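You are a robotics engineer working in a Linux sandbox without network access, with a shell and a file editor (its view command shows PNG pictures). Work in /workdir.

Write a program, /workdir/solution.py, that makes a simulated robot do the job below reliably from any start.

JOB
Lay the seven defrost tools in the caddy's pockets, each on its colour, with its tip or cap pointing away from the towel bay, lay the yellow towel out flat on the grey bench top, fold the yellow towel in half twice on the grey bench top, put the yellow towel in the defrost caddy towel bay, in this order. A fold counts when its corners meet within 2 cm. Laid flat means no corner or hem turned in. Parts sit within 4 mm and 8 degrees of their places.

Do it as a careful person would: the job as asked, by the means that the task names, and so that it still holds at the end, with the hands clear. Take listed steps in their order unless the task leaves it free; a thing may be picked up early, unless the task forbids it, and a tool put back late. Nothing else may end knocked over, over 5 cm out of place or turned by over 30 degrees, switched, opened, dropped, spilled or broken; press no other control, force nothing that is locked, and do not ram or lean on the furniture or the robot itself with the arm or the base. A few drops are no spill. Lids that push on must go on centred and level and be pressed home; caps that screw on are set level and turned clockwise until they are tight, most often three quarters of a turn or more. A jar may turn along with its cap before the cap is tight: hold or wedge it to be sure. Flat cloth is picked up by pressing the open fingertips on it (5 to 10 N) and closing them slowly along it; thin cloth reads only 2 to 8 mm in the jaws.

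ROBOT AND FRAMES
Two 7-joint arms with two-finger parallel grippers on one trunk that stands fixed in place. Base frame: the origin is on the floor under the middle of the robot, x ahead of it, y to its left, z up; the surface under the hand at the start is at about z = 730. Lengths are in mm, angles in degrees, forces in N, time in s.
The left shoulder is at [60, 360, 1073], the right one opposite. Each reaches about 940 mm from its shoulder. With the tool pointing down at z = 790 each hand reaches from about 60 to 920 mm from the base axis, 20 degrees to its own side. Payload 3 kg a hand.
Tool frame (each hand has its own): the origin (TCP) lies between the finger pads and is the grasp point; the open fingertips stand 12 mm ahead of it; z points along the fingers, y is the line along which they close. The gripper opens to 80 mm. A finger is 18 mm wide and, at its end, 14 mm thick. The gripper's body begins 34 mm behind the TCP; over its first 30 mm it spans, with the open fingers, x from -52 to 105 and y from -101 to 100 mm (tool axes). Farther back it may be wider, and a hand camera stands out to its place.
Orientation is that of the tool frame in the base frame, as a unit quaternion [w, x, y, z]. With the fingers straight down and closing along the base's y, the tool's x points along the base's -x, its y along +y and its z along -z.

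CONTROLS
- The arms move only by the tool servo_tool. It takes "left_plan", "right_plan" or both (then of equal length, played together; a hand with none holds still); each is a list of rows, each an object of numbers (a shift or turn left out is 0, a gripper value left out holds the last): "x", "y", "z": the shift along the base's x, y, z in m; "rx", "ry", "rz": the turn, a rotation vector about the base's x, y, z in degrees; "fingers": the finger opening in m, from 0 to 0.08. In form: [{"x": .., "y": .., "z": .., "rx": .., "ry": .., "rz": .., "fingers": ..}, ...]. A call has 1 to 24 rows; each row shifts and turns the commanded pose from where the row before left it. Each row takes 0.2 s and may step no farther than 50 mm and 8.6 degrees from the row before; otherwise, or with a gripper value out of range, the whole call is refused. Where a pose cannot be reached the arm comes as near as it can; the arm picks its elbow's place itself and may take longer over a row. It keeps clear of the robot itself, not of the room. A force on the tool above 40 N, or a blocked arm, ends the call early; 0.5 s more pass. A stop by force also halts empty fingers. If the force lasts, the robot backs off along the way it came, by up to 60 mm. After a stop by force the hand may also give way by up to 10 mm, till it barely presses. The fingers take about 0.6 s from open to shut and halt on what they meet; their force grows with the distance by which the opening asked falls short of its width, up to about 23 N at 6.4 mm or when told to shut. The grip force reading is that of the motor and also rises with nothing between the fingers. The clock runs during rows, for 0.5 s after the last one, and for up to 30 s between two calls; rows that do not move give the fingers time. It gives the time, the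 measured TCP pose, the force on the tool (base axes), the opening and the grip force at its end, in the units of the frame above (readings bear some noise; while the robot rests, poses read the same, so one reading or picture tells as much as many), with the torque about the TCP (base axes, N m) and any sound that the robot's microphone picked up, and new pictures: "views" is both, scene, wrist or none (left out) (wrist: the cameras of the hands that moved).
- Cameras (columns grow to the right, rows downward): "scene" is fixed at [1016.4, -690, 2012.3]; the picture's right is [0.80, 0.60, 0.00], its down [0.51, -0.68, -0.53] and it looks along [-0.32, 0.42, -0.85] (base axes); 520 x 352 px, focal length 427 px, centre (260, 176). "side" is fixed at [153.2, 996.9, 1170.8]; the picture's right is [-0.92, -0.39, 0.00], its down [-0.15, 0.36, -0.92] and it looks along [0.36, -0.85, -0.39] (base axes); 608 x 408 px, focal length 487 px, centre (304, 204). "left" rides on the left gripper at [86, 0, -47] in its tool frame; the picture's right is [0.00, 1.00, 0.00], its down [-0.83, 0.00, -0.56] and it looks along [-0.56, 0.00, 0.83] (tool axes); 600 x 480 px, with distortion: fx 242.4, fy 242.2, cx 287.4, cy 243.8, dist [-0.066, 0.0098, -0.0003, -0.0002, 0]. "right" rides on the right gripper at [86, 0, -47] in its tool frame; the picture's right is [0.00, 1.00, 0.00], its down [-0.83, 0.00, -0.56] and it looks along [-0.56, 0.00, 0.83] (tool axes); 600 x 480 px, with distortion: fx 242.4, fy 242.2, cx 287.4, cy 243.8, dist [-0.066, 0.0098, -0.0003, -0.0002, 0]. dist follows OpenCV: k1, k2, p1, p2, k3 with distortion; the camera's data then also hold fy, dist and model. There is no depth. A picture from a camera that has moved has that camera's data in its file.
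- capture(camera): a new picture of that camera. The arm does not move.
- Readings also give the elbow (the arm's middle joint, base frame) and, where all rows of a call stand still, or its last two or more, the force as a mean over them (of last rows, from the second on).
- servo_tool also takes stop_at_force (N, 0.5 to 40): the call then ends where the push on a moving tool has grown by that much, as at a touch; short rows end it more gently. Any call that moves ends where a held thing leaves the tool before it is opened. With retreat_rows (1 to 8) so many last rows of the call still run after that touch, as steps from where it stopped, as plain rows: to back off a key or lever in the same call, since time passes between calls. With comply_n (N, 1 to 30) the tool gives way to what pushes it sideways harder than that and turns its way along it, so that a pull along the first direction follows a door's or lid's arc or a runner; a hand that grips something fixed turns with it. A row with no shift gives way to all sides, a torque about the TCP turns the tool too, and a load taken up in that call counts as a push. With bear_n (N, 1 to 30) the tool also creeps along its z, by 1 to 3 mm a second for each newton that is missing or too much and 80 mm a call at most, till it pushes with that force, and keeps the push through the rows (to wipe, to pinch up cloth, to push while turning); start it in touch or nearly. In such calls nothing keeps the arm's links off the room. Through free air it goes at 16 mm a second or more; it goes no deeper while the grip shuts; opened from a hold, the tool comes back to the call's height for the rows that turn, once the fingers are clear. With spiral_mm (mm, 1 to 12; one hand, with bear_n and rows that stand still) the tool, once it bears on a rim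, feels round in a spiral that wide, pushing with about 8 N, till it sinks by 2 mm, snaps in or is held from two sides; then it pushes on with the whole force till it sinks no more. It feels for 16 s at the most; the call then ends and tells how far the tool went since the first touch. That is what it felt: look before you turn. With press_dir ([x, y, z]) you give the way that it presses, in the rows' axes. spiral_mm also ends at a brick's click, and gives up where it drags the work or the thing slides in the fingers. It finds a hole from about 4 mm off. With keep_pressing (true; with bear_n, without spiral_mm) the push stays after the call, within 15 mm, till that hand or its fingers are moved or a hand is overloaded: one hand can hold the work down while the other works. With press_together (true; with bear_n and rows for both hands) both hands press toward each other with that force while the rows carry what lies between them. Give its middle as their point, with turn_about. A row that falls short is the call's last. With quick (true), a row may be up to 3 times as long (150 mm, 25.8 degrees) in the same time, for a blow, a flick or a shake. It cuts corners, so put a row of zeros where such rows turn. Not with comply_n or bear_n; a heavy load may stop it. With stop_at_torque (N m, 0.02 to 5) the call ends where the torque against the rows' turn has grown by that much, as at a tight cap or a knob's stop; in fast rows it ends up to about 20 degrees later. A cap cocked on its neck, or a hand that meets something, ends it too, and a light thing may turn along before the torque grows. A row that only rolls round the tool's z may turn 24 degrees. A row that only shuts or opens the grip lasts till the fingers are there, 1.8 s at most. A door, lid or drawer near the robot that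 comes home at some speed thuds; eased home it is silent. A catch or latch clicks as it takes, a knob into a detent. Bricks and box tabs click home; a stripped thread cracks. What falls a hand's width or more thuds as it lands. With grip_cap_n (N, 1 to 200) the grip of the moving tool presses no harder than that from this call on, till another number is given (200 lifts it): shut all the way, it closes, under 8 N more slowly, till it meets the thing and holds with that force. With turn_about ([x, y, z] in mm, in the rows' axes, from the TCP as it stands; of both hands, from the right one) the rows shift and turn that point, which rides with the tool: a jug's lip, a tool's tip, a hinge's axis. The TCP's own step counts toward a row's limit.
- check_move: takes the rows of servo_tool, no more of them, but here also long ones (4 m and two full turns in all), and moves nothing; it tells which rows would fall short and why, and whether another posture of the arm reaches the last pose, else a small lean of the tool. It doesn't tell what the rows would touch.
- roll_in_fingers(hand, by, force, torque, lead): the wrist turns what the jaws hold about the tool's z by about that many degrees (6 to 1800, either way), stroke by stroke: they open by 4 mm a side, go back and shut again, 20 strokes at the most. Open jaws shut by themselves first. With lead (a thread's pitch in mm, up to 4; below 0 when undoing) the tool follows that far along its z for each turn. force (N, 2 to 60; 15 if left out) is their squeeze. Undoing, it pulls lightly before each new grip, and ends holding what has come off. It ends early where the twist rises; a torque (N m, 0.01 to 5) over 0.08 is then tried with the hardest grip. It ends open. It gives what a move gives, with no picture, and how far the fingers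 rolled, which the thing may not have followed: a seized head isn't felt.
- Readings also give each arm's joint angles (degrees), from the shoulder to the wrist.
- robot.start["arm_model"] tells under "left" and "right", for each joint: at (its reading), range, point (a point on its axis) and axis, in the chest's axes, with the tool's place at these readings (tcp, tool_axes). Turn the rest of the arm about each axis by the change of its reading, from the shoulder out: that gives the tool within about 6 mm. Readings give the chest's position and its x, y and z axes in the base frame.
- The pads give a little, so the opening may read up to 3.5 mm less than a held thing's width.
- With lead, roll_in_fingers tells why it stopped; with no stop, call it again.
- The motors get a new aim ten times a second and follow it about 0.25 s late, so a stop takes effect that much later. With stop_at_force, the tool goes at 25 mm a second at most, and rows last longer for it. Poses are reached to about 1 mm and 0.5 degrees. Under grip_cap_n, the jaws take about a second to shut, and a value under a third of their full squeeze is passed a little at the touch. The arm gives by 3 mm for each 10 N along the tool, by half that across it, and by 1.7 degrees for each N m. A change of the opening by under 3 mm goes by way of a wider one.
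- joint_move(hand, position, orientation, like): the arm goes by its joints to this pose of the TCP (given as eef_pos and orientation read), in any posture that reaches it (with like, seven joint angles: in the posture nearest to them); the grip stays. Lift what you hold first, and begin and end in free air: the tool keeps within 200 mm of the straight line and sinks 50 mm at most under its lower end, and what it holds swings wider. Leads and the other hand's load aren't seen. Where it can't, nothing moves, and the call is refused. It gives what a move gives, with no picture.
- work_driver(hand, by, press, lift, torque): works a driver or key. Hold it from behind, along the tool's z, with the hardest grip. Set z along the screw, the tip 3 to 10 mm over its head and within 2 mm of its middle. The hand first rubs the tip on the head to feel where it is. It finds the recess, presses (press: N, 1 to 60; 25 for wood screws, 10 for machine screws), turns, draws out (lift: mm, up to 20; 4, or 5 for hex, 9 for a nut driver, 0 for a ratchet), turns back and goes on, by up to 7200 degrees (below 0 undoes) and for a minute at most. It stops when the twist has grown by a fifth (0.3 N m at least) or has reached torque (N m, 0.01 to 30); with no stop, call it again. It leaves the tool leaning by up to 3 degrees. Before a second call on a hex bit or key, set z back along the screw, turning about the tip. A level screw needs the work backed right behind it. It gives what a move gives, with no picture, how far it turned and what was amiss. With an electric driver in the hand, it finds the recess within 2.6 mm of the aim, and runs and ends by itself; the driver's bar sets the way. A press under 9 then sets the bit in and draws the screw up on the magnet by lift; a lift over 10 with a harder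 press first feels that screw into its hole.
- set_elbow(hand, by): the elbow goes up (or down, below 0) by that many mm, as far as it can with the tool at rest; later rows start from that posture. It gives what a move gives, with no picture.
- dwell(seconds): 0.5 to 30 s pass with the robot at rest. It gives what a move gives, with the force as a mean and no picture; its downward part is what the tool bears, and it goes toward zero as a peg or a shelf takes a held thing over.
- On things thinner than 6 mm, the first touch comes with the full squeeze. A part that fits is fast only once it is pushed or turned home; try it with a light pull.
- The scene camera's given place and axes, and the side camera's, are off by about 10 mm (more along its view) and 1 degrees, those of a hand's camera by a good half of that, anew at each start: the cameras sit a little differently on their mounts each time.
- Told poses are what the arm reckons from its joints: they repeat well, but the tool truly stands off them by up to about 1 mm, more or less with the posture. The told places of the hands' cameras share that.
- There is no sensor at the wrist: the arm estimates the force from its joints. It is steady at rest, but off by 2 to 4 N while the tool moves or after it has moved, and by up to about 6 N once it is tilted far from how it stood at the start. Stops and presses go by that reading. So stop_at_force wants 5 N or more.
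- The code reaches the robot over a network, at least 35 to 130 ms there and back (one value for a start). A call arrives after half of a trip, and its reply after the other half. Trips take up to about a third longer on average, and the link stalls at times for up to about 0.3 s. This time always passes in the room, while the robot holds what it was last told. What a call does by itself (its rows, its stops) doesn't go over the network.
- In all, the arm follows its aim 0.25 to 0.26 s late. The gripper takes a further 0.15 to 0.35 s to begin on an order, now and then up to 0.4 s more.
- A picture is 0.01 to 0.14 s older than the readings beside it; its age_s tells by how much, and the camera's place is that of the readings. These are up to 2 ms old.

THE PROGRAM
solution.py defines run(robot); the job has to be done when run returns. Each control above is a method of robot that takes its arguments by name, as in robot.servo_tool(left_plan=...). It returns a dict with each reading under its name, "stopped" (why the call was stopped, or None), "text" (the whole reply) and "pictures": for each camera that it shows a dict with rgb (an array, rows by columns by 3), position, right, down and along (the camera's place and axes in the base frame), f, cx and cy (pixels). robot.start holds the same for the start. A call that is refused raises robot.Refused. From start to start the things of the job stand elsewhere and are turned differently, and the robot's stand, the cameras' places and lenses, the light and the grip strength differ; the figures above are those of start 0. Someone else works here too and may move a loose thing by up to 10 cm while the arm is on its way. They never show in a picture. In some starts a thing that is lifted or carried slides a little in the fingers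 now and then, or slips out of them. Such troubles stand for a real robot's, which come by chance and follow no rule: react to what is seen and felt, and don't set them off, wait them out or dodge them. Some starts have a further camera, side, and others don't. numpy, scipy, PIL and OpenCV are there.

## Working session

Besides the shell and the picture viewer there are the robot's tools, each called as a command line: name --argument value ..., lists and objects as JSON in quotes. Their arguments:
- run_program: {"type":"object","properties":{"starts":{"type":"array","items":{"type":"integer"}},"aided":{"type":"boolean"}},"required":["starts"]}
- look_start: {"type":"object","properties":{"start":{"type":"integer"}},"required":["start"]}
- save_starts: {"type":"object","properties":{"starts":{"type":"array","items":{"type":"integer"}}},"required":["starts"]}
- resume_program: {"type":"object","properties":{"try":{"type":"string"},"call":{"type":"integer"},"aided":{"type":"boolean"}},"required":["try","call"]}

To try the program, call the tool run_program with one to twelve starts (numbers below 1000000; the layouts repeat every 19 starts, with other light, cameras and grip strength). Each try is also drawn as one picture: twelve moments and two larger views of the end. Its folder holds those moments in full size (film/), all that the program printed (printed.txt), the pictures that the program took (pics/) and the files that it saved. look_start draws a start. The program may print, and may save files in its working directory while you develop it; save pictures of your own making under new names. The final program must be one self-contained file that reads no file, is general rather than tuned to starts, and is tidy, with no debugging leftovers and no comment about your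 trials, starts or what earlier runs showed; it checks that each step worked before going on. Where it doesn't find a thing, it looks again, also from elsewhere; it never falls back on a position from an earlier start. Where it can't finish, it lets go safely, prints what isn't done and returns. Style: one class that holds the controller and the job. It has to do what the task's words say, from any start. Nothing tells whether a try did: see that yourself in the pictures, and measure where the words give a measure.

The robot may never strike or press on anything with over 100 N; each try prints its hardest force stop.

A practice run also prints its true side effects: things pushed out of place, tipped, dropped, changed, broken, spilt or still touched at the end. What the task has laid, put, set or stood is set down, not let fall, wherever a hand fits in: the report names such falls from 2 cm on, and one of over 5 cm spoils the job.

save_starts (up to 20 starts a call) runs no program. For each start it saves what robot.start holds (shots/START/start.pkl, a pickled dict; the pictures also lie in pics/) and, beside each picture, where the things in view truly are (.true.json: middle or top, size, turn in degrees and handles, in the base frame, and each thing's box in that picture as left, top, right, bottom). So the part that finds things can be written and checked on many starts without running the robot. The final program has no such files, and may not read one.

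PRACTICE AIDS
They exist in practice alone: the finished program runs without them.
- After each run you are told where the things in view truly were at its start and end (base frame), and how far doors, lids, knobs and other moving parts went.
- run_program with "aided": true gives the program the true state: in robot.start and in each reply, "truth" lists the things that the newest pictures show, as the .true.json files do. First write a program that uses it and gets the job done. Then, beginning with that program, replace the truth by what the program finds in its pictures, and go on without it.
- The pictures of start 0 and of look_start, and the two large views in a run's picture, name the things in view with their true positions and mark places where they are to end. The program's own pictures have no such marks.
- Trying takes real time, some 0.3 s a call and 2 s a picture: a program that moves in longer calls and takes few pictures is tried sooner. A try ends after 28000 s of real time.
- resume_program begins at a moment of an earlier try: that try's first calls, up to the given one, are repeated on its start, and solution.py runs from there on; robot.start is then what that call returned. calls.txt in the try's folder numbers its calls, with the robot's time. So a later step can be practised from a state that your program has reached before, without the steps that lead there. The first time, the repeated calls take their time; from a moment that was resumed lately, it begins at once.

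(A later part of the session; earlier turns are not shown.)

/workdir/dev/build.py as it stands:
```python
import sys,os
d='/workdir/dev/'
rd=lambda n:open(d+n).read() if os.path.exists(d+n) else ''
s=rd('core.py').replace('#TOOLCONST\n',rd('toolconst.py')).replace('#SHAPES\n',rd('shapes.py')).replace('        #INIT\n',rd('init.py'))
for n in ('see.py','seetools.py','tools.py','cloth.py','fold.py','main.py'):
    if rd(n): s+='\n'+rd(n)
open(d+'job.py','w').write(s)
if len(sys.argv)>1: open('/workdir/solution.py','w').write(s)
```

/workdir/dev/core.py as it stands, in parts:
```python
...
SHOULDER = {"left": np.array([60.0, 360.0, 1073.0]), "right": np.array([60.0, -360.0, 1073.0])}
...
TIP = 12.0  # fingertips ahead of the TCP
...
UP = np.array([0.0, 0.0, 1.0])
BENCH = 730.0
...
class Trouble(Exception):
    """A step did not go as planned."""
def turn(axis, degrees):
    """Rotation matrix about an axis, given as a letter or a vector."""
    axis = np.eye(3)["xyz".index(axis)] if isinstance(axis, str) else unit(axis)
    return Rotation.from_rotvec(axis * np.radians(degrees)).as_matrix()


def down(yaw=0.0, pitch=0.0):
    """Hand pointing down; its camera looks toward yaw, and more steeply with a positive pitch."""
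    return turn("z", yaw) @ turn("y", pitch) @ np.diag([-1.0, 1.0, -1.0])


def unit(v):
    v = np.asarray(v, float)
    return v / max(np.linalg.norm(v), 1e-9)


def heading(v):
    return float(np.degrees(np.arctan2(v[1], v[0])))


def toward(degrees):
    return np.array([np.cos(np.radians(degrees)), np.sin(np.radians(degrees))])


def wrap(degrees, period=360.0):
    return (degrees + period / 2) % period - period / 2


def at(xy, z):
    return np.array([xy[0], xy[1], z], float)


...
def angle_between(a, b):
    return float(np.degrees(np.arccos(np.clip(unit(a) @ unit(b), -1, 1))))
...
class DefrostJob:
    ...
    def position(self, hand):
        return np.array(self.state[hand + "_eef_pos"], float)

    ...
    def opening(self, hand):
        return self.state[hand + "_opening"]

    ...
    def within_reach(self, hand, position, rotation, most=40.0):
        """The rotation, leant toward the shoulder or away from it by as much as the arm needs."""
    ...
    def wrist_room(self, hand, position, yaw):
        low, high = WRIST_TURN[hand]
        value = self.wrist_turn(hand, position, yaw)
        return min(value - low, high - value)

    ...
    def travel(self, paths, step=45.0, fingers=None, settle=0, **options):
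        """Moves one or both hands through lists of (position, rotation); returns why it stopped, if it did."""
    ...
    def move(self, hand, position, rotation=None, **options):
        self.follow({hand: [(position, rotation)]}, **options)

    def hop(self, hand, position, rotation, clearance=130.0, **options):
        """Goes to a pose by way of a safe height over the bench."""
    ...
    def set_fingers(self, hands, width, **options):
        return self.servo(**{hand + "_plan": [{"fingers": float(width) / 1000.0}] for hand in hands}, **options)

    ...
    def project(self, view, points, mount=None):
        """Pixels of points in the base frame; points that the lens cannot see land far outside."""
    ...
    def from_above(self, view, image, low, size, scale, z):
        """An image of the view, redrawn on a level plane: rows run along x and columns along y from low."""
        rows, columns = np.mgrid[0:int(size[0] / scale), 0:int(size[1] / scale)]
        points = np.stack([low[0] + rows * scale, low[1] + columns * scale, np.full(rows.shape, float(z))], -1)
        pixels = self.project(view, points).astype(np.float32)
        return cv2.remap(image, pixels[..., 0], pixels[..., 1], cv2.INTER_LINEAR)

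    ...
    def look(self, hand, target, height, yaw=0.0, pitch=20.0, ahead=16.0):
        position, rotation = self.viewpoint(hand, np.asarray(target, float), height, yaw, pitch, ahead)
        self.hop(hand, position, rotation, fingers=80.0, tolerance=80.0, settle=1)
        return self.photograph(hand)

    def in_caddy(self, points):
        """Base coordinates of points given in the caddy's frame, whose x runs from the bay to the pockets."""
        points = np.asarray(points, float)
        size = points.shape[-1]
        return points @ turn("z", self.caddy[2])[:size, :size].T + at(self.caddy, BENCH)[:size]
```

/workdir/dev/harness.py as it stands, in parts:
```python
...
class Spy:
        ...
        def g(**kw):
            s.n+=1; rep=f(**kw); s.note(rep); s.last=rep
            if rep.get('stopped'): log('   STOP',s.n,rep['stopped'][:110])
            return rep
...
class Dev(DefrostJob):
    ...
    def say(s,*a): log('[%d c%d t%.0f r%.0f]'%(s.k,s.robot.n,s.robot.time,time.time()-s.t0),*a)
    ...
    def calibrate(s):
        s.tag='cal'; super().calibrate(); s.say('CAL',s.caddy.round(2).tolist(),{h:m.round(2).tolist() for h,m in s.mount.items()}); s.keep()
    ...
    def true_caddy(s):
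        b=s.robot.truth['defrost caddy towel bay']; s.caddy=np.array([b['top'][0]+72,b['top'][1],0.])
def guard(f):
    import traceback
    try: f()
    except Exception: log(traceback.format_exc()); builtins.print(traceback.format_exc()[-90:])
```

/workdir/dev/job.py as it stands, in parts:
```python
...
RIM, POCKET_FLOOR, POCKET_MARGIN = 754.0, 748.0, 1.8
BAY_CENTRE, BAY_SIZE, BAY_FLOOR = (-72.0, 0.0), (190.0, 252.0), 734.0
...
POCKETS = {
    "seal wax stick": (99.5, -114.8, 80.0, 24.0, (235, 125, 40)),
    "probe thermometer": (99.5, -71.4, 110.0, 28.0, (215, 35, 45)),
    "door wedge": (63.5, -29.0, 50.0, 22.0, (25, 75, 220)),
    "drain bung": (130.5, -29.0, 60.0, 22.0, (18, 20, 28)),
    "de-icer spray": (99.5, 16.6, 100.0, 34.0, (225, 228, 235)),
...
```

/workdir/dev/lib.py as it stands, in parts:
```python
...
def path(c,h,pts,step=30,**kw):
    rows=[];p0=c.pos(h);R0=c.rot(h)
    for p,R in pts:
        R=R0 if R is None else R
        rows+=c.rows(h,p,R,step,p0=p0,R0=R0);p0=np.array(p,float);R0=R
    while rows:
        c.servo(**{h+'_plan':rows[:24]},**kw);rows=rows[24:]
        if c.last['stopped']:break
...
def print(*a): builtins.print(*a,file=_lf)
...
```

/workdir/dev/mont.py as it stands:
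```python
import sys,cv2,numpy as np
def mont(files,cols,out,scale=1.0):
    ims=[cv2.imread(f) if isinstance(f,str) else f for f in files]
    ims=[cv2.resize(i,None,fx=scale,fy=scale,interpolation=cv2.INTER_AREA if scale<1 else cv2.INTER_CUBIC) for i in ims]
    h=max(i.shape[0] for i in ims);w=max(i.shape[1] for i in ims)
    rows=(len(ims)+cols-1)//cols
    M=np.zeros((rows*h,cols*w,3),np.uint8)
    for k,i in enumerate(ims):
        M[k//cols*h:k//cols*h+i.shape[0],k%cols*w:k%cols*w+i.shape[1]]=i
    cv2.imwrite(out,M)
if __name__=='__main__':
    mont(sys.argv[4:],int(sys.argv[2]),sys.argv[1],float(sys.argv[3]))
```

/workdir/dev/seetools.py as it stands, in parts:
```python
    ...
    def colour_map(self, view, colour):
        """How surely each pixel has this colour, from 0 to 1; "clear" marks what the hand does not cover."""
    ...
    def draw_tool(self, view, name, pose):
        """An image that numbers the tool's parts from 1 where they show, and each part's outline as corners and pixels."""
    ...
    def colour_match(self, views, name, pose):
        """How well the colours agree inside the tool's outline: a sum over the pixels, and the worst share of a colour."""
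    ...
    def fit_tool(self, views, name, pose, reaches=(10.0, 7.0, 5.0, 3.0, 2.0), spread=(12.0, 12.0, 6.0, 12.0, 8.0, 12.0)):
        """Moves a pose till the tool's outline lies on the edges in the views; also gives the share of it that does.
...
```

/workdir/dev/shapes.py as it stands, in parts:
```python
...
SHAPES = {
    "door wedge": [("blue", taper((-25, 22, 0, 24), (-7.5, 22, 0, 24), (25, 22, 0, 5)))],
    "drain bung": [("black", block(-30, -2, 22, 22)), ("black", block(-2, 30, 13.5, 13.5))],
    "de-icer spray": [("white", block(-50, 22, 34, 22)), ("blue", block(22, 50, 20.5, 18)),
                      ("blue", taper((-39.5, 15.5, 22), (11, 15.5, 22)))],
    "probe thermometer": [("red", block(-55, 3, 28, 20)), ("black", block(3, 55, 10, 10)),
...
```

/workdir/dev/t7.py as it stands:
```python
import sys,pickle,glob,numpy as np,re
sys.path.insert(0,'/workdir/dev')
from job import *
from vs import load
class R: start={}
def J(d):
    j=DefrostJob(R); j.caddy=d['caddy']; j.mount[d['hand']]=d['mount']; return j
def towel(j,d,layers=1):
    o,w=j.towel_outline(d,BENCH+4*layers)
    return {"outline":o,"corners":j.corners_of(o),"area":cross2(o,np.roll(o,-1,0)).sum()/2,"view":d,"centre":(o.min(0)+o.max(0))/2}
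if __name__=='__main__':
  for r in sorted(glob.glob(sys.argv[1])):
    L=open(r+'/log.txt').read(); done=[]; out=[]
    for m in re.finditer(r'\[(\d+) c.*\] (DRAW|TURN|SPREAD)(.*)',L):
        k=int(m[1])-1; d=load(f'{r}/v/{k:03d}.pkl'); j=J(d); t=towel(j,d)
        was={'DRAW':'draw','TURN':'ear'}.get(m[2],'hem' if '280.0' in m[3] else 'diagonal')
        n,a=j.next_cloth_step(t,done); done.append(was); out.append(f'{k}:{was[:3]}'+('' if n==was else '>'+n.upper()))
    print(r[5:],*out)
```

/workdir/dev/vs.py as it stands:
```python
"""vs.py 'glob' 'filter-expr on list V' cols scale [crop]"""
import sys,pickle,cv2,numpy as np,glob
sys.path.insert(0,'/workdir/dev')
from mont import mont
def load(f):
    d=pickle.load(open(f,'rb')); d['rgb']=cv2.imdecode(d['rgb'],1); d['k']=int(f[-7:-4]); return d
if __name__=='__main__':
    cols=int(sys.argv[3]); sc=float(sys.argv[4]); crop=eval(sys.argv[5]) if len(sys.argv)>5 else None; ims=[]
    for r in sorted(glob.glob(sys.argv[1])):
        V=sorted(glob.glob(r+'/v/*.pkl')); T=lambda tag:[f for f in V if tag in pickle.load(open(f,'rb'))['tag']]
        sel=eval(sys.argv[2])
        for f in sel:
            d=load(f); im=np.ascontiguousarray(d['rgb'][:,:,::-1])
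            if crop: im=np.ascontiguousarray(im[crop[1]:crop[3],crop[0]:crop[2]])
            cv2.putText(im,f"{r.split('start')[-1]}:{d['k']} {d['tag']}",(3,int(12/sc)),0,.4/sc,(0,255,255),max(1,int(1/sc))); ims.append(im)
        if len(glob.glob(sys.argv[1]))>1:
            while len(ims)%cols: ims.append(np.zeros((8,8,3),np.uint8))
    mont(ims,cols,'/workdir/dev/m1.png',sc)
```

View /workdir/dev/m1.png

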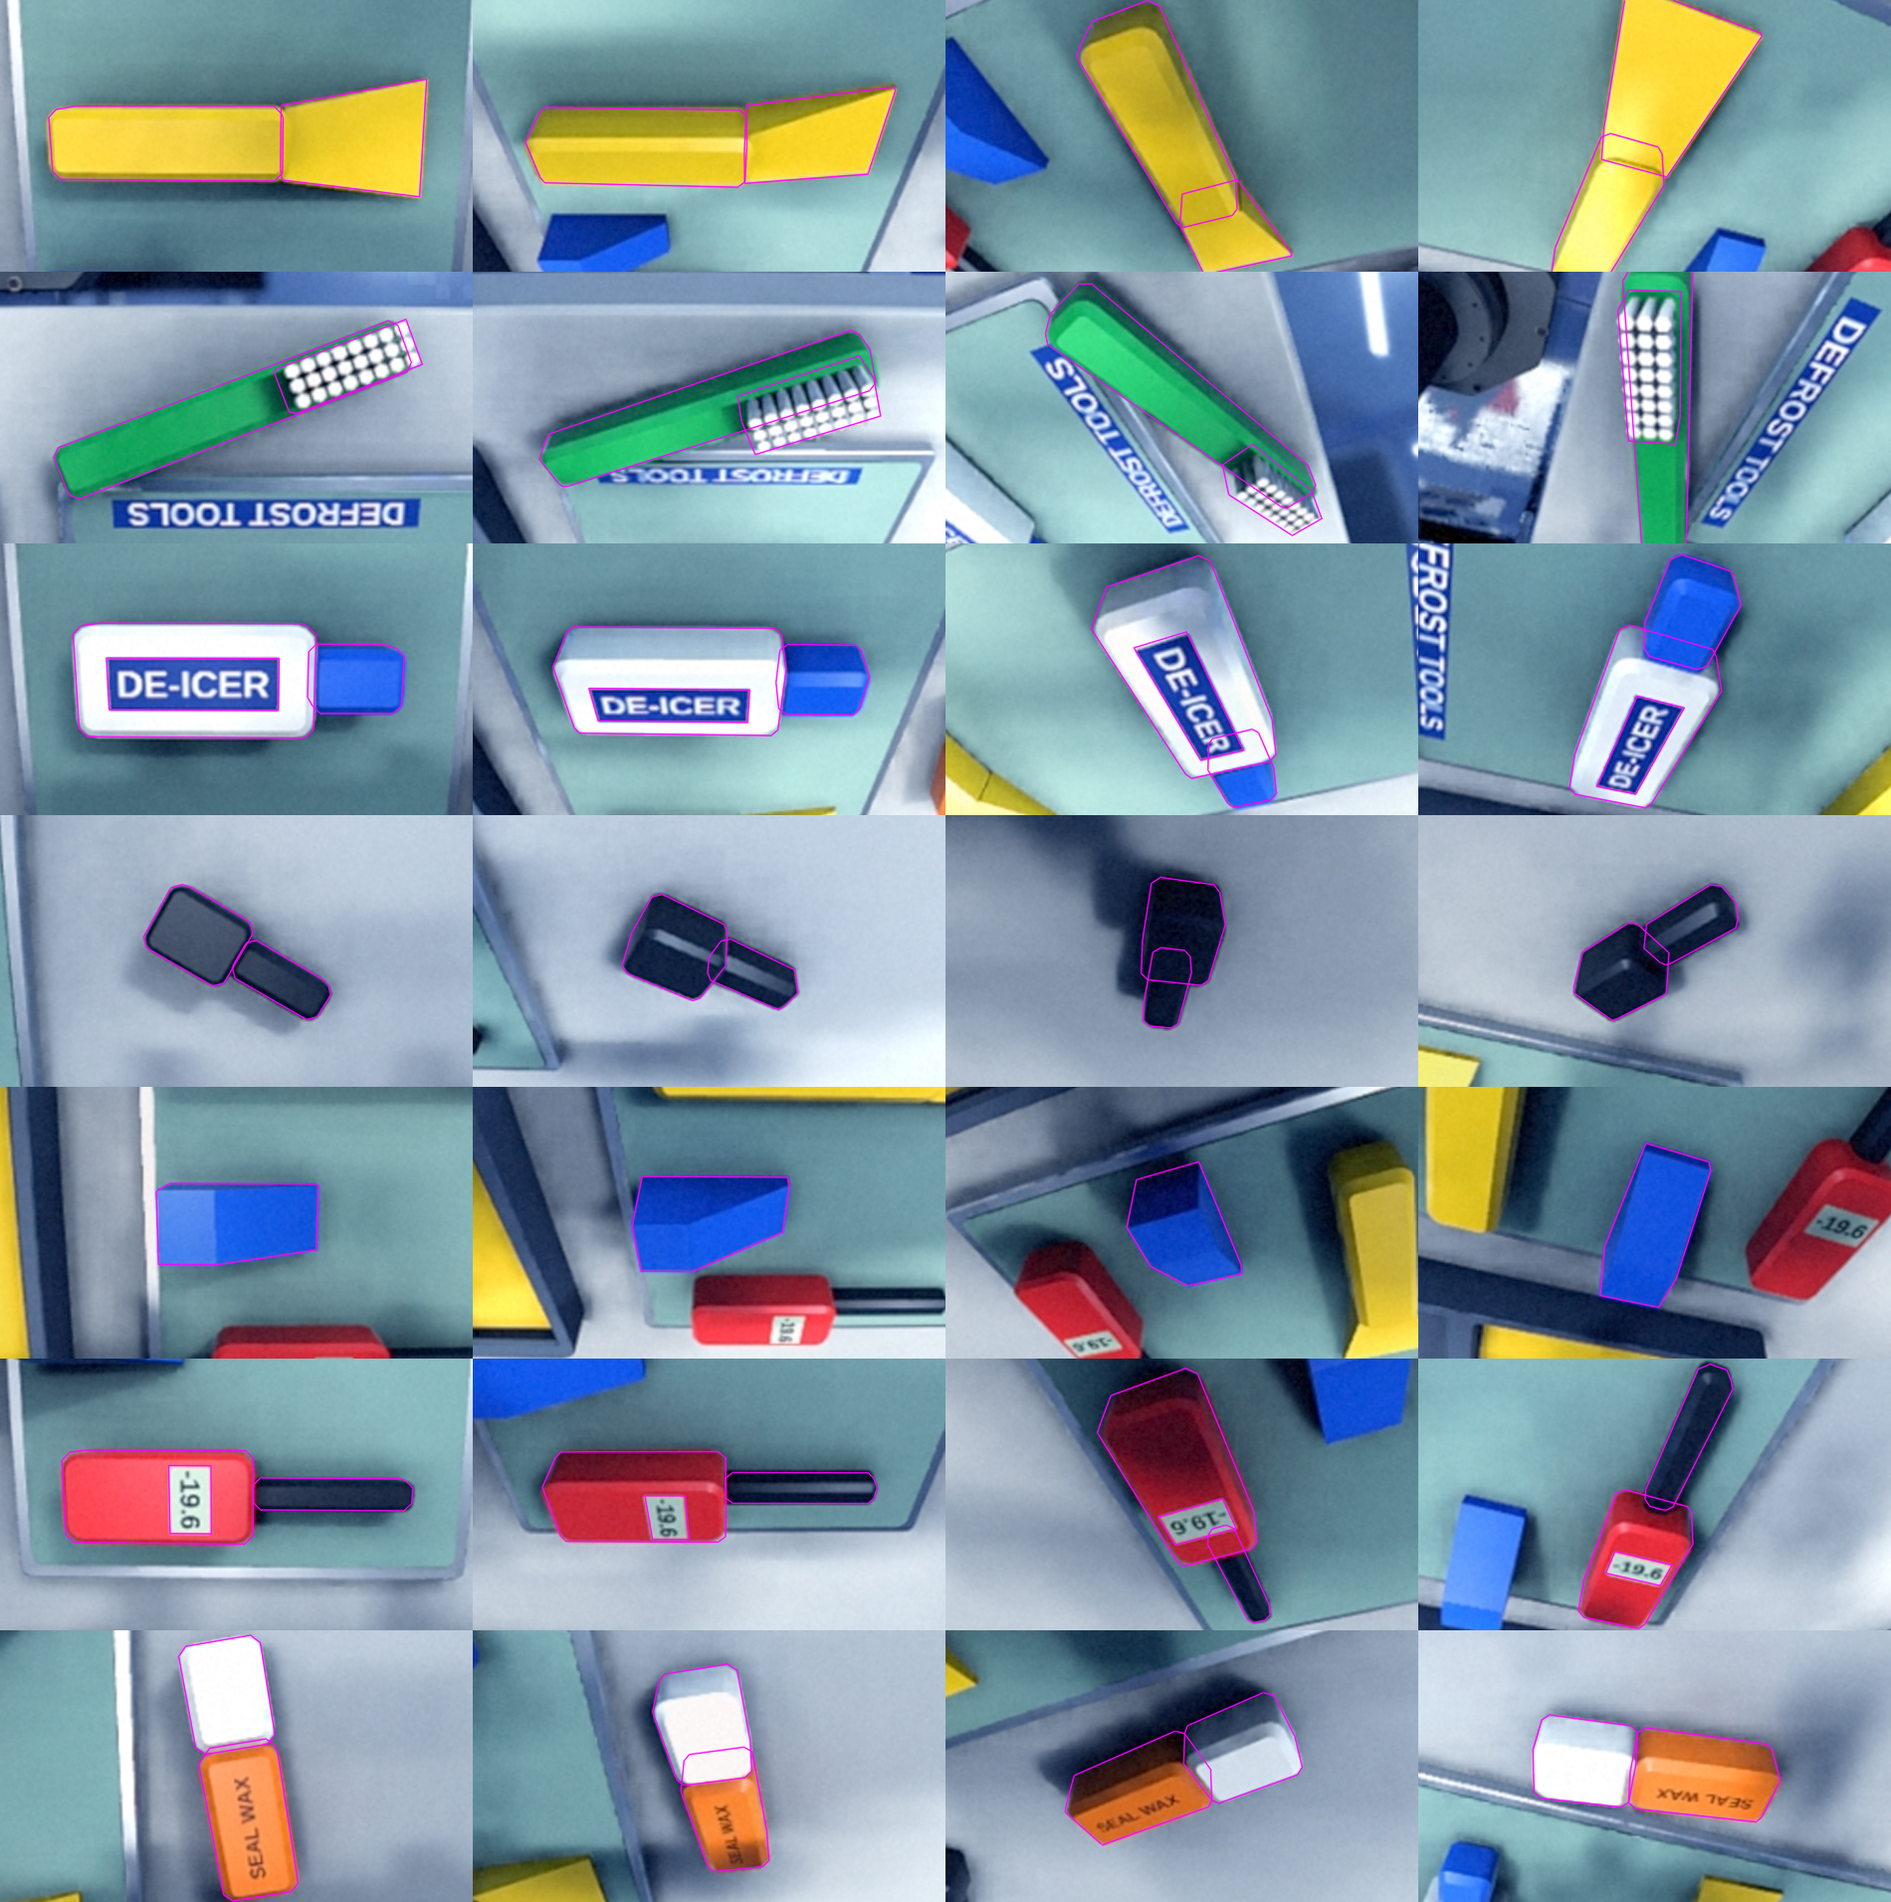

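```bash
cd /workdir; cat > dev/t12.py <<'E'
import sys,pickle,glob
sys.path.insert(0,'/workdir/dev')
from t7 import *
from mont import mont
d=load('runs/024_start17/v/002.pkl'); j=J(d); ims=[]
for x in (9.,0.):
    sc=.12; Y,Z=np.meshgrid(np.arange(-15,50,sc),np.arange(20,-45,-sc))
    P=np.stack([np.full_like(Y,x),Y+d['opening']/2,Z],-1)@d['tool'].T+d['tcp']; px=j.project(d,P).astype(np.float32)
    im=cv2.remap(d['rgb'],px[...,0],px[...,1],cv2.INTER_CUBIC)[:,:,::-1]; im=np.ascontiguousarray((255*(im/255.)**.5).astype(np.uint8))
    for y in range(-10,50,5):
        for z in range(-40,20,5): cv2.circle(im,(int((y+15)/sc),int((20-z)/sc)),3 if y==0 or z==0 else 1,(255,0,255),-1)
    ims.append(im)
ims.append(np.ascontiguousarray((255*(d['rgb'][:,:,::-1]/255.)**.5).astype(np.uint8)))
mont(ims,3,'dev/m1.png',1)
E
python3 dev/t12.py
```

```text
(no output)
```

View /workdir/dev/m1.png

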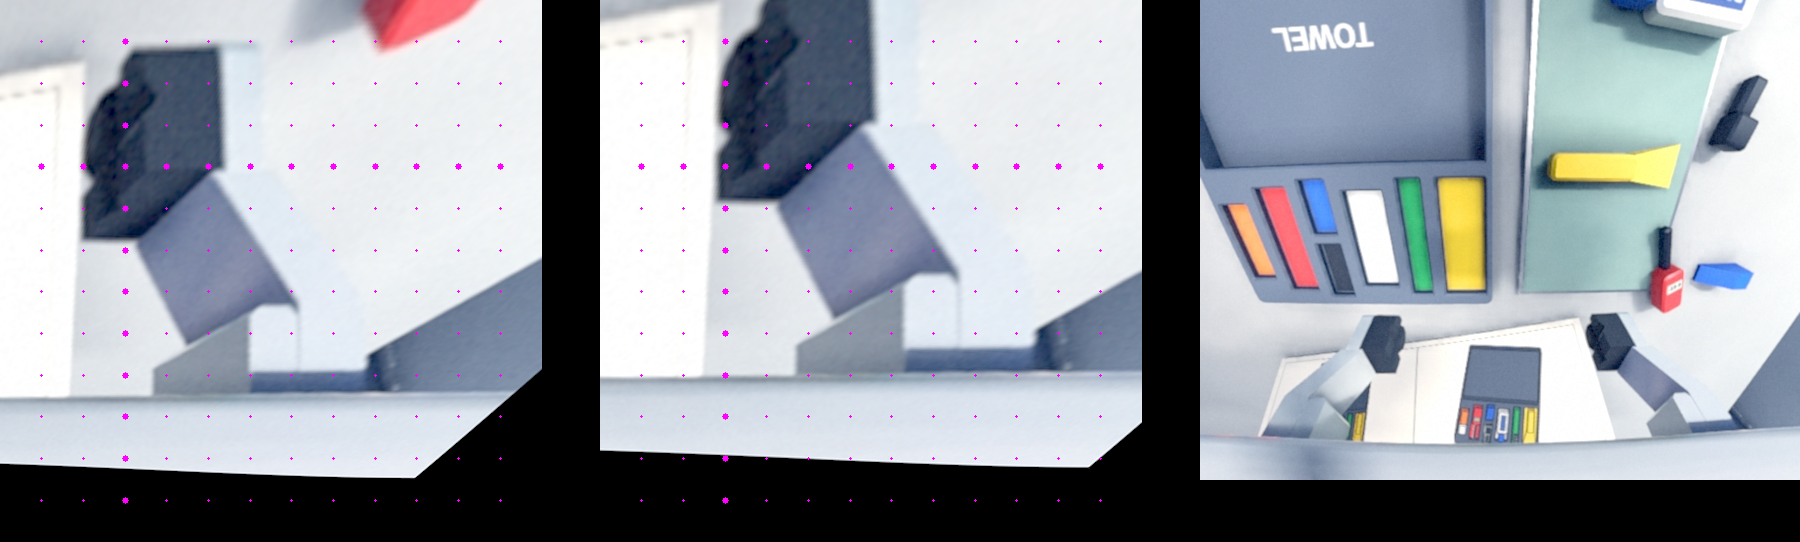

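```bash
cd /workdir/dev; cat >> seetools.py <<'E'

    def colour_patches(self, views, colour, low, size, hidden):
        """Middles of the patches of a colour at the tools' height on which the views agree, likeliest first."""
        hits, seen, scale = 0.0, 0.0, 2.0
        for view in views:
            clear = self.colour_map(view, "clear")
            free = np.prod([clear] + [cv2.dilate(self.draw_tool(view, *tool)[0], np.ones((7, 7), np.uint8)) == 0
                                      for tool in hidden], axis=0).astype(np.float32)
            both = self.from_above(view, np.dstack([self.colour_map(view, colour) * free, clear]), low, size, scale, BENCH + 17)
            hits, seen = hits + both[..., 0], seen + both[..., 1]
        evidence = cv2.GaussianBlur(hits / np.maximum(seen, min(len(views), 2.0)), (0, 0), 1.2)
        count, labels = cv2.connectedComponents((evidence > 0.56).astype(np.uint8))
        patches = []
        for cells in (np.argwhere(labels == label) for label in range(1, count)):
            middle, sides, _ = cv2.minAreaRect(cells.astype(np.float32))
            if len(cells) >= 20 and max(sides) * scale < 170.0:
                middle = low + scale * np.array(middle)
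                patches.append((self.over_pockets(middle), -min(len(cells), 200), -evidence[tuple(cells.T)].mean(), middle))
        return [patch[-1] for patch in sorted(patches, key=lambda patch: patch[:3])]

    def over_pockets(self, xy):
        x, y = turn("z", -self.caddy[2])[:2, :2] @ (xy[:2] - self.caddy[:2])
        return bool(30.0 < x < 170.0 and abs(y) < 132.0)

    @staticmethod
    def middle_of(name, pose=(np.zeros(3), np.eye(3))):
        return pose[0] + pose[1][:, 2] * SHAPES[name][0][1][:, 2].max() / 2

    def pose_at(self, views, name, patch):
        """The tool's likeliest pose at a patch of its colour, and the share of its outline that is seen there."""
        anchor = next(corners for colour, corners in SHAPES[name] if colour != "white")
        anchor = (anchor[:, 0].min() + anchor[:, 0].max()) / 2 * (len({colour for colour, _ in SHAPES[name]}) > 1)
        level = POCKET_FLOOR if self.over_pockets(patch) else BENCH + 4.0
        scores = {}
        for yaw in range(0, 360, 15):
            for shift in (-10.0, 0.0, 10.0):
                pose = (at(patch - (anchor + shift) * toward(yaw), level), turn("z", yaw))
                scores[yaw, shift] = (self.colour_match(views, name, pose)[0], pose)
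        first = max(scores, key=lambda key: scores[key][0])
        second = max((key for key in scores if abs(wrap(key[0] - first[0])) > 140), key=lambda key: scores[key][0])
        best = (0.0, 0.0, None)
        for _, pose in (scores[first], scores[second]):
            for roll, handicap in ((0, 0.0), (90, 0.03), (-90, 0.03), (180, 0.07)):
                rolled = pose[1] @ turn("x", roll)
                fitted = (self.middle_of(name, pose) - rolled @ self.middle_of(name), rolled)
                for reaches in ((12.0, 9.0, 6.0), (5.0, 3.0, 2.0)):
                    fitted, share = self.fit_tool(views, name, fitted, reaches)
                colours = self.colour_match(views, name, fitted)[1]
                score = share * min(1.0, colours / 0.5) + 0.3 * colours - handicap
                if score > best[0] and level - 3.0 < self.middle_of(name, fitted)[2] < RIM + 40.0:
                    best = (score, share * min(1.0, colours / 0.5), fitted)
        return best[2], best[1]

    def find_tool(self, views, name, low, size):
        """Searches a part of the bench in these views; gives the tool's pose or None."""
        colour = next(colour for colour, _ in SHAPES[name] if colour != "white")
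        hidden = [(other, pose) for other, pose in self.tools.items()
                  if other != name and any(colour == part[0] for part in SHAPES[other])]
        best, least = None, 0.42
        for patch in self.colour_patches(views, colour, np.asarray(low, float), size, hidden)[:6]:
            pose, share = self.pose_at(views, name, patch)
            if share > least + (0.12 if self.over_pockets(patch) else 0.0):
                best, least = pose, share
            if least > 0.68:
                break
        return best
E
cat > init.py <<'E'
        self.tools = {}  # the last known pose of each tool
E
cat > tools.py <<'E'
    # --------------------------------------------------- handling the tools

    def survey(self, names):
        """Looks over the bench, first beside the caddy, till these tools are found."""
        for name in names:
            self.tools.pop(name, None)
        for middle in ((0.0, 300.0), (0.0, 0.0), (0.0, 480.0), (0.0, -300.0)):
            middle = self.in_caddy(middle)
            views = []
            for offset in ((-100.0, -90.0), (130.0, -90.0), (130.0, 90.0), (-100.0, 90.0)):
                place = middle + offset
                views.append(self.look_from_shoulder(place, 270.0))
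            for name in SEARCH_ORDER:
                if name in names and name not in self.tools:
                    pose = self.find_tool(views, name, middle - (360.0, 260.0), (720.0, 520.0))
                    if pose is not None:
                        self.tools[name] = pose
            if all(name in self.tools for name in names):
                return

    def look_from_shoulder(self, target, height):
        """A picture of the left camera from above a place, with the hand facing away from its shoulder."""
        line = target[:2] - SHOULDER["left"][:2]
        target = SHOULDER["left"][:2] + unit(line) * np.clip(np.linalg.norm(line), 230.0, 800.0)
        return self.look("left", target, height, heading(line), 20.0, 24.0)

    def inspect(self, name):
        """Finds a tool's exact pose from two close views, one from each side, and returns these views."""
        for _ in range(3):
            if name in self.tools:
                place = self.tools[name][0][:2]
                aside = toward(heading(place - SHOULDER["left"][:2]) + 90.0) * 70.0
                aside *= 1.0 if aside @ (self.position("left")[:2] - place) > 0 else -1.0
                views = [self.look_from_shoulder(place + way * aside, 175.0) for way in (1.0, -1.0)]
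                pose = self.find_tool(views, name, place - 150.0, (300.0, 300.0))
                if pose is not None:
                    self.tools[name] = pose
                    self.follow_neighbours(views, name)
                    if np.linalg.norm(pose[0][:2] - place) < 45.0:
                        return views
                    continue
            self.survey([name])
        raise Trouble(f"the {name} was not found")

    def follow_neighbours(self, views, name):
        """Brings the poses of the loose tools near this one up to date."""
        for other, pose in list(self.tools.items()):
            if other != name and np.linalg.norm(pose[0] - self.tools[name][0]) < 110.0 and not self.is_home(other):
                pose, share = self.fit_tool(views, other, pose)
                if share < 0.45:
                    pose = self.find_tool(views, other, self.tools[name][0][:2] - 150.0, (300.0, 300.0))
                self.tools[other] = pose or self.tools[other]

    def home(self, name):
        """The pose of a tool that lies in its pocket."""
        return self.in_caddy((*POCKETS[name][:2], POCKET_FLOOR - BENCH)), turn("z", self.caddy[2])

    def is_home(self, name):
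        if name not in self.tools:
            return False
        pose, home = self.tools[name], self.home(name)
        x, y, z = (pose[0] - home[0]) @ home[1]
        return (np.hypot(x, y) < 3.4 and abs(z) < 2.8 and angle_between(pose[1][:, 0], home[1][:, 0]) < 4.5
                and angle_between(pose[1][:, 2], UP) < 7.0)

    def obstacles(self, name):
        """Points on the edges of the other tools and of the caddy."""
        shares = np.linspace(0.0, 1.0, 30)[:, None, None]
        rim = self.in_caddy([(x, y, RIM - BENCH) for x, y in ((-175, -135), (175, -135), (175, 135), (-175, 135))])
        fine = np.linspace(0.0, 1.0, 100)[:, None, None]
        points = [(rim * fine + np.roll(rim, 1, 0) * (1 - fine)).reshape(-1, 3)]
        for other, (place, rotation) in self.tools.items():
            if other != name:
                for _, corners in SHAPES[other]:
                    first, second = np.triu_indices(len(corners), 1)
                    points.append((corners[first] * shares + corners[second] * (1 - shares)).reshape(-1, 3) @ rotation.T + place)
        return np.vstack(points)

    @staticmethod
    def finger_room(points, place, rotation, opening):
        """The least distance between these points and the fingers or the hand's body at this pose and opening."""
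        x, y, z = ((points - place) @ rotation).T
        outer = opening / 2 + 14.0 + 0.58 * np.clip(-1.0 - z, 0.0, 25.0)
        finger = np.max([np.abs(x) - 9.0, np.abs(y) - outer, opening / 2 - 4.0 - np.abs(y), 2.0 * (z - TIP)], axis=0)
        body = np.max([x - 105.0, -52.0 - x, np.abs(y) - 101.0, z + 34.0], axis=0)
        return float(min(finger.min(), body.min()))

    @staticmethod
    def side_up(rotation):
        """A turn about the tool's length by a multiple of 90 degrees that leaves its z pointing most nearly up."""
        return max((turn("x", roll) for roll in (0, 90, 180, 270)), key=lambda roll: (rotation @ roll)[2, 2])

    def plan_grip(self, name, backward=None, places=None, pitch=0.0):
        """The best grip across a tool: its room, the hand's pose, the opening and the width that is gripped."""
        place, rotation = self.tools[name]
        roll = self.side_up(rotation)
        if backward is None:
            backward = self.wrist_room("left", place, heading(rotation[:, 0])) < 0.0
        points = self.obstacles(name)
        points = points[np.linalg.norm(points - place, axis=1) < 190.0]
        points = np.vstack([points, place - 100.0 * UP])
        slope = np.degrees(np.arcsin(rotation[2, 0]))
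        frame = rotation @ roll @ turn("y", slope - np.clip(slope, -14.0, 14.0))
        best = None
        for along, cost in places or GRIPS[name]:
            part = next(corners for _, corners in SHAPES[name] if corners[:, 0].min() <= along <= corners[:, 0].max()) @ roll
            low, high = part.min(0), part.max(0)
            tips = place + rotation @ roll @ (along, (low[1] + high[1]) / 2, low[2] + 5.0)
            hand = self.within_reach("left", tips, frame @ down(180.0 * backward, pitch), most=20.0)
            for spare in (22.0, 16.0, 11.0, 7.0, 4.0):
                width = high[1] - low[1]
                drop = (width / 2 + spare / 2 + 14.0) * abs(hand[2, 1]) + 9.0 * abs(hand[2, 0])
                tcp = at(tips, max(tips[2], BENCH + 2.0 + drop)) - TIP * hand[:, 2]
                room = min(self.finger_room(points, tcp, hand, width + spare), spare / 2 - 0.5)
                score = min(room, 5.0) + 0.1 * room - cost
                if best is None or score > best["score"]:
                    best = {"score": score, "room": room, "pose": (tcp, hand), "opening": width + spare, "width": width}
        return best

    def grip_tool(self, name, plan):
        """Takes a tool with the left hand and lifts it; plan gives the grip. Returns the tool's pose in the hand."""
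        for _ in range(4):
            views = self.inspect(name)
            grip = plan()
            place, rotation = grip["pose"]
            self.hop("left", place - 48.0 * rotation[:, 2], rotation, clearance=105.0, fingers=80.0, settle=1)
            views.append(self.photograph("left"))
            pose, _ = self.fit_tool(views, name, self.tools[name], (4.0, 3.0, 2.0))
            if self.fit_tool(views[-1:], name, pose, (3.0,), spread=(1.0,) * 6)[1] > 0.3:
                break
        else:
            raise Trouble(f"the {name} is not where it was seen")
        self.tools[name] = pose
        grip = plan(backward=rotation[:, 0] @ pose[1][:, 0] > 0)
        place, rotation = grip["pose"]
        self.move("left", place - 31.0 * rotation[:, 2], rotation, fingers=grip["opening"], settle=3)
        if self.travel({"left": [(place, rotation)]}, step=5.0, stop_at_force=9.0):
            if np.linalg.norm(self.position("left") - place) > 9.0:
                raise Trouble(f"the fingers met something beside the {name}")
            self.travel({"left": [(self.position("left") + 1.5 * UP, None)]})
        self.set_fingers(["left"], 0.0)
        if not -4.5 < self.opening("left") - grip["width"] < 2.5:
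            raise Trouble(f"the {name} was not gripped squarely")
        held = self.squared_in_hand(name, pose)
        self.travel({"left": [(self.position("left") + 15.0 * UP, None)]}, step=8.0)
        return held

    def squared_in_hand(self, name, pose):
        """The pose, in the left hand's frame, of a tool that the shut fingers have centred and squared."""
        hand = self.rotation("left")
        rotation = hand.T @ pose[1]
        across = max((sign * axis for axis in rotation.T for sign in (1, -1)), key=lambda axis: axis[1])
        square = turn(np.cross(across, (0.0, 1.0, 0.0)), angle_between(across, (0.0, 1.0, 0.0)))
        middle = square @ hand.T @ (self.middle_of(name, pose) - self.position("left")) * (1.0, 0.0, 1.0)
        return middle - square @ rotation @ self.middle_of(name), square @ rotation

    def see_in_hand(self, name, held):
        """The held tool's pose in the hand as the camera sees it now."""
        if self.opening("left") < 5.0:
            raise Trouble(f"the {name} slipped from the fingers")
        view = self.photograph("left")
        place, rotation = view["tcp"], view["tool"]
        fits = [self.fit_tool([view], name, (place + rotation @ (held[0] + shift * held[1][:, 0]), rotation @ held[1]),
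                              (12.0, 8.0, 5.0, 3.0, 2.0), spread=(6.0, 0.6, 1.5, 0.7, 2.5, 0.7)) for shift in (0.0, -8.0, 8.0)]
        pose, share = max(fits, key=lambda fit: fit[1] + 0.03 * (fit is fits[0]))
        return ((pose[0] - place) @ rotation, rotation.T @ pose[1]) if share > 0.3 else held

    @staticmethod
    def hand_for(held, pose):
        """The hand's pose that brings a held tool to this pose."""
        rotation = pose[1] @ held[1].T
        return pose[0] - rotation @ held[0], rotation

    def lower_and_release(self, hand, place, rotation, slack=3.0):
        """Lowers what the hand holds till it is there or touches, opens a little and rises."""
        self.move(hand, place + 12.0 * UP, rotation, step=22.0, settle=1)
        self.travel({hand: [(place, rotation)]}, step=4.0, stop_at_force=7.0)
        self.set_fingers([hand], min(self.opening(hand) + slack + 2.0, 80.0))
        self.travel({hand: [(self.position(hand) - 24.0 * rotation[:, 2], None)]}, step=8.0)

    def put_in_pocket(self, name, held):
        """Carries a held tool to its pocket and lays it in."""
        home = self.home(name)
        place, rotation = self.hand_for(held, home)
        self.hop("left", place + self.in_caddy((0.0, 60.0, 50.0)) - self.in_caddy((0.0, 0.0, 0.0)), rotation,
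                 clearance=95.0, settle=1)
        place, rotation = self.hand_for(self.see_in_hand(name, held), home)
        lowest = (place + TIP * rotation[:, 2])[2] - 9.0 * abs(rotation[2, 0])
        place = place + max(0.5, RIM + 1.0 - lowest) * UP
        self.move("left", place + 40.0 * UP, rotation)
        self.tools[name] = home
        self.lower_and_release("left", place, rotation)

    def put_aside(self, name, held):
        """Sets a held tool down in the empty towel bay, with its tip toward the pockets if the wrist can do that."""
        place, rotation = self.position("left"), self.rotation("left") @ held[1]
        spot = self.in_caddy(BAY_CENTRE)
        hand_yaw = heading(-self.rotation("left")[:, 0]) - heading(rotation[:, 0])
        yaw = max((0.0, 90.0, -90.0), key=lambda yaw: self.wrist_room("left", spot, yaw + hand_yaw) > 15.0)
        roll = self.side_up(rotation)
        rotation = turn("z", yaw) @ roll.T
        body = SHAPES[name][0][1] @ rotation.T
        pose = (at(spot, BAY_FLOOR + 0.5 - body[:, 2].min()), rotation)
        place, rotation = self.hand_for(held, pose)
        self.hop("left", place + 45.0 * UP, rotation, clearance=95.0)
        self.tools[name] = pose
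        self.lower_and_release("left", place, rotation, 10.0)

    def pack_tool(self, name):
        """One go at a tool: into its pocket if it can be taken the right way round, else a step toward that."""
        held = self.grip_tool(name, lambda **options: self.plan_grip(name, **options))
        if held[1][0, 0] < -0.8 and held[1][2, 2] < -0.8:
            self.put_in_pocket(name, held)
            self.check_pocket(name)
        else:
            self.put_aside(name, held)

    def check_pocket(self, name):
        """Looks from two sides at how a tool lies in its pocket."""
        place = self.home(name)[0][:2]
        views = [self.look_from_shoulder(place + (0.0, side), 175.0) for side in (-60.0, 70.0)]
        pose, share = self.fit_tool(views, name, self.home(name), (6.0, 4.0, 3.0, 2.0), spread=(4.0, 4.0, 3.0, 4.0, 3.0, 3.0))
        self.tools[name] = pose
        if share < 0.4:
            self.survey([name])

    def pack_tools(self):
        """Lays the tools in their pockets, each time the first in order that lies upright and has room for the fingers."""
        self.survey(POCKETS)
        goes = dict.fromkeys(SHAPES, 0)
        while True:
            loose = [name for name in SHAPES if not self.is_home(name) and goes[name] < 7]
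            if not loose:
                return

            def hindrance(name):
                if name not in self.tools:
                    return 3
                return 2 * (self.tools[name][1][2, 2] < 0.7) + (self.plan_grip(name)["room"] < 3.0) + (goes[name] > 3)

            name = min(loose, key=hindrance)
            goes[name] += 1
            try:
                self.pack_tool(name)
            except Trouble as trouble:
                print(f"with the {name}: {trouble}")
                self.free_hand()

    def free_hand(self):
        """Opens the left hand where it is, if that is low, and lifts it clear."""
        place = self.position("left")
        self.set_fingers(["left"], min(self.opening("left") + 8.0, 80.0))
        self.travel({"left": [(at(place, max(place[2], BENCH + 60.0)), None)]}, step=10.0)
E
cat >> shapes.py <<'E'
SEARCH_ORDER = ("probe thermometer", "de-icer spray", "seal wax stick", "seal brush", "frost scraper", "door wedge",
                "drain bung")
# Where along each tool the fingers may go, and how many mm of room each place is worth less than the best.
GRIPS = {
    "door wedge": ((-10, 0), (-15, 0.5), (-4, 1)),
    "drain bung": ((-14, 0), (-20, 0.8), (-8, 0.8), (12, 4)),
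    "de-icer spray": ((-10, 0), (-20, 0.5), (2, 0.5), (-30, 1.5), (12, 1.5), (-42, 3), (36, 3)),
    "probe thermometer": ((-18, 0), (-9, 0.5), (-28, 0.5), (-38, 1.5), (-47, 3)),
    "seal wax stick": ((-4, 0), (-14, 0.5), (20, 1), (-24, 1.5), (-32, 2.5), (31, 2.5)),
    "seal brush": ((0, 0), (-12, 0.5), (-24, 1), (-36, 2), (-50, 3), (30, 2), (48, 3)),
    "frost scraper": ((-6, 0), (-16, 0.5), (-28, 1), (-40, 2), (-50, 3)),
}
E
python3 build.py
cat > e5.py <<'E'
from harness import *
def rpy(R): return Rotation.from_matrix(R).as_euler('ZYX',degrees=True)
class Tool(Dev):
    def err(s,n,pose=None):
        pose=pose or s.tools.get(n); t=s.robot.truth.get(n)
        if pose is None or t is None: return 'NONE'
        c=pose[0]+pose[1][:,2]*t['size'][2]/2; y=rpy(pose[1])
        return 'err %s dyaw %.1f pitch %.0f roll %.0f (T%d)'%(c-t['centre'],wrap(y[0]-t['yaw']-90),y[1],y[2],t['tilt'])
    def survey(s,names):
        s.tag='survey'; super().survey(names)
        for n in names: s.say('  survey',n,s.err(n))
    def inspect(s,n):
        s.tag='ins '+n; v=super().inspect(n); s.say('  inspect',n,s.err(n),'%.2f'%s.fit_tool(v,n,s.tools[n],(2.,))[1]); s.tag='hover '+n; return v
    def grip_tool(s,n,plan):
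        def p(**k):
            s.g=plan(**k); return s.g
        h=super().grip_tool(n,p); s.say('  grip',s.err(n),'room %.1f open %.0f got %.1f'%(s.g['room'],s.g['opening'],s.opening('left')),h[0],rpy(np.diag([-1,1,-1.])@h[1])); return h
    def see_in_hand(s,n,held):
        s.tag='held '+n; h=super().see_in_hand(n,held); P,R=s.position('left'),s.rotation('left')
        s.say('  held','KEPT' if h is held else '',h[0]-held[0],rpy(held[1].T@h[1]),s.err(n,(P+R@h[0],R@h[1])),s.opening('left')); return h
    def put_aside(s,n,h): s.say('  ASIDE',n); super().put_aside(n,h)
    def check_pocket(s,n):
        s.tag='check '+n; super().check_pocket(n); t=s.robot.truth[n]; b=s.robot.truth['defrost caddy towel bay']['top']
        s.say('  POCKET',n,s.is_home(n),s.err(n),'true',np.array(t['centre'])-(b[0]+72+POCKETS[n][0],b[1]+POCKETS[n][1],748+t['size'][2]/2),t['yaw']+90)
    def photograph(s,hand):
        v=super().photograph(hand); pickle.dump(s.tools,open('v/%03d.tools'%v['k'],'wb')); return v
    def pack_tool(s,n):
        s.goes=getattr(s,'goes',0)+1
        if s.goes>s.maxgoes: raise KeyboardInterrupt
        s.say('GO',n); super().pack_tool(n)
def go(robot,most=10):
    j=Tool(robot); j.maxgoes=most
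    def f():
        j.calibrate()
        try: j.pack_tools()
        except KeyboardInterrupt: pass
        j.say('DONE',[n for n in SHAPES if not j.is_home(n)])
    guard(f)
E
cd ..; cat > dev/t13.py <<'E'
import sys,pickle,glob,time
sys.path.insert(0,'/workdir/dev')
from t7 import *
from t11 import rpy,overlay
def err(pose,t):
    if pose is None: return 'NONE'
    c=pose[0]+pose[1][:,2]*t['size'][2]/2; y=rpy(pose[1])
    return '%s y%.0f p%.0f r%.0f T%d'%(c-t['centre'],wrap(y[0]-t['yaw']-90),y[1],y[2],t['tilt'])
if __name__=='__main__':
  for r in sorted(glob.glob(sys.argv[1])):
    c,m=pickle.load(open(r+'/cal.pkl','rb')); V=[load(f'{r}/v/{k:03d}.pkl') for k in (0,2,4,5)]
    j=J(V[0]); j.caddy=c; j.mount=m; T={t['name']:t for v in V for t in v['truth']}; t0=time.time(); out=[]
    for n in SEARCH_ORDER:
        p=j.find_tool(V,n,c[:2]+(-360,40),(720.,520.))
        if p is not None: j.tools[n]=p
        if n in T:
            e=err(p,T[n]); 
            if p is None or np.linalg.norm(p[0]+p[1][:,2]*T[n]['size'][2]/2-T[n]['centre'])>4 or abs(wrap(rpy(p[1])[0]-T[n]['yaw']-90))>5 or abs(rpy(p[1])[2])>30: out.append(n+' '+e+' at %s'%np.array(T[n]['centre']))
    print(r,'%.1f s'%(time.time()-t0),*out,sep='\n    ' if out else ' ')
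    for n in j.tools: j.plan_grip(n)
E
python3 dev/t13.py 'runs/024_*'
```

```text
runs/024_start0
    3.3 s
    de-icer spray [-1.5  0.6  6.5] y0 p14 r-178 T0 at [448. 415. 749.]
    seal wax stick [-1.5  3.8 -3. ] y-0 p-13 r2 T12 at [502. 492. 748.]
    seal brush [ 308.5 -177.7    5.5] y103 p2 r100 T90 at [326. 402. 739.]
    frost scraper [-0.3  4.4 -2. ] y0 p-1 r0 T0 at [599. 486. 748.]
    drain bung [-1.7 -0.4  0.3] y7 p5 r-88 T0 at [346. 532. 741.]
runs/024_start10
    2.8 s
    de-icer spray NONE at [392. 539. 741.]
    seal brush [ 3.5 -5.8 16. ] y-2 p-5 r-15 T0 at [415. 431. 753.]
    frost scraper [0.3 4.3 0.9] y-0 p2 r-3 T0 at [615. 465. 748.]
runs/024_start11
    3.2 s
    probe thermometer [ 3.1  6.1 -2.8] y-0 p5 r-3 T7 at [782. 509. 746.]
    de-icer spray [-4.3  5.8 -4.2] y-4 p-4 r-88 T0 at [580. 412. 749.]
    seal brush [ 19.8 -10.6  -8.3] y-1 p13 r93 T8 at [447. 418. 750.]
    frost scraper [0.4 4.1 4.3] y-0 p3 r-3 T0 at [665. 415. 748.]
runs/024_start13
    4.1 s
    de-icer spray [1.2 0.9 1.2] y0 p3 r-178 T0 at [485. 379. 749.]
    seal brush [ 4.6 -4.4 17.6] y1 p1 r0 T0 at [446. 364. 753.]
    frost scraper [1.7 4.3 2.2] y-0 p3 r-3 T0 at [614. 373. 748.]
runs/024_start16
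    2.6 s
    de-icer spray NONE at [446. 385. 749.]
runs/024_start17
    2.7 s
    de-icer spray [-2.2 -0.1 -4. ] y4 p-4 r172 T0 at [493. 392. 749.]
    seal wax stick NONE at [381. 373. 740.]
    seal brush [ 255.6 -230.4   -7. ] y-97 p2 r86 T0 at [429. 402. 753.]
    drain bung [ 0.  -3.   3.2] y94 p2 r-11 T90 at [569. 476. 740.]
runs/024_start2
    3.6 s
    de-icer spray [-1.2  2.6 -0.3] y1 p3 r-175 T0 at [436. 413. 749.]
    seal brush [-7.1 -3.1  7.6] y9 p9 r-15 T0 at [384. 411. 753.]
    frost scraper [-0.1  1.8  4.8] y-0 p4 r-2 T0 at [553. 418. 748.]
runs/024_start3
    2.9 s
    de-icer spray NONE at [583. 536. 745.]
    seal wax stick [-1.8  5.7 -2.5] y0 p1 r29 T0 at [565. 396. 748.]
    seal brush [ 0.6  9.3 -7.1] y-1 p-1 r-40 T0 at [488. 460. 753.]
    frost scraper [0.9 2.4 6.2] y-0 p4 r-2 T0 at [665. 415. 748.]
    door wedge [ 1.7  3.6 -0.6] y0 p1 r0 T0 at [684. 539. 742.]
    drain bung [ 1.9  3.9 -0.6] y-1 p-4 r-1 T0 at [745. 564. 741.]
runs/024_start5
    3.3 s
    de-icer spray NONE at [425. 493. 748.]
    seal wax stick [-0.4  6.1 -4. ] y-2 p-3 r-10 T0 at [542. 564. 740.]
    seal brush [ 295. -177.  -12.] y-49 p1 r176 T7 at [340. 407. 750.]
    drain bung [1.  1.3 0.3] y5 p-6 r1 T0 at [658. 543. 741.]
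runs/024_start6
    4.5 s
    seal wax stick [ 3.3  6.  -2.9] y-1 p0 r-124 T0 at [625. 380. 748.]
    seal brush [ 254.3 -255.3  -14.1] y88 p1 r176 T0 at [330. 485. 753.]
    frost scraper [-0.1  4.2  3.4] y-0 p4 r-2 T0 at [520. 448. 748.]
    door wedge [-2.9  1.4 18.1] y-51 p15 r-97 T90 at [524. 320. 741.]
    drain bung [ 59.3 101.5  -1.2] y13 p-10 r1 T0 at [274. 360. 741.]
runs/024_start8
    3.2 s
    de-icer spray [-0.8 -0.7  1.9] y0 p1 r-179 T0 at [500. 432. 749.]
    frost scraper [-1.1  2.8  2.8] y-1 p3 r-1 T0 at [565. 415. 748.]
    drain bung [-0.   3.6 -1.9] y-2 p1 r-7 T0 at [595. 590. 741.]
runs/024_start9
    3.2 s
    de-icer spray [-2.1  7.  -3.9] y0 p0 r-48 T0 at [445. 479. 749.]
    seal wax stick [ 3.4  3.7 -2.3] y-4 p-3 r-8 T0 at [701. 593. 740.]
    seal brush [ 0.8  8.3 -6. ] y-0 p1 r12 T0 at [580. 626. 745.]
    frost scraper [1.2 2.2 3.9] y-1 p3 r-2 T0 at [613. 471. 748.]
```

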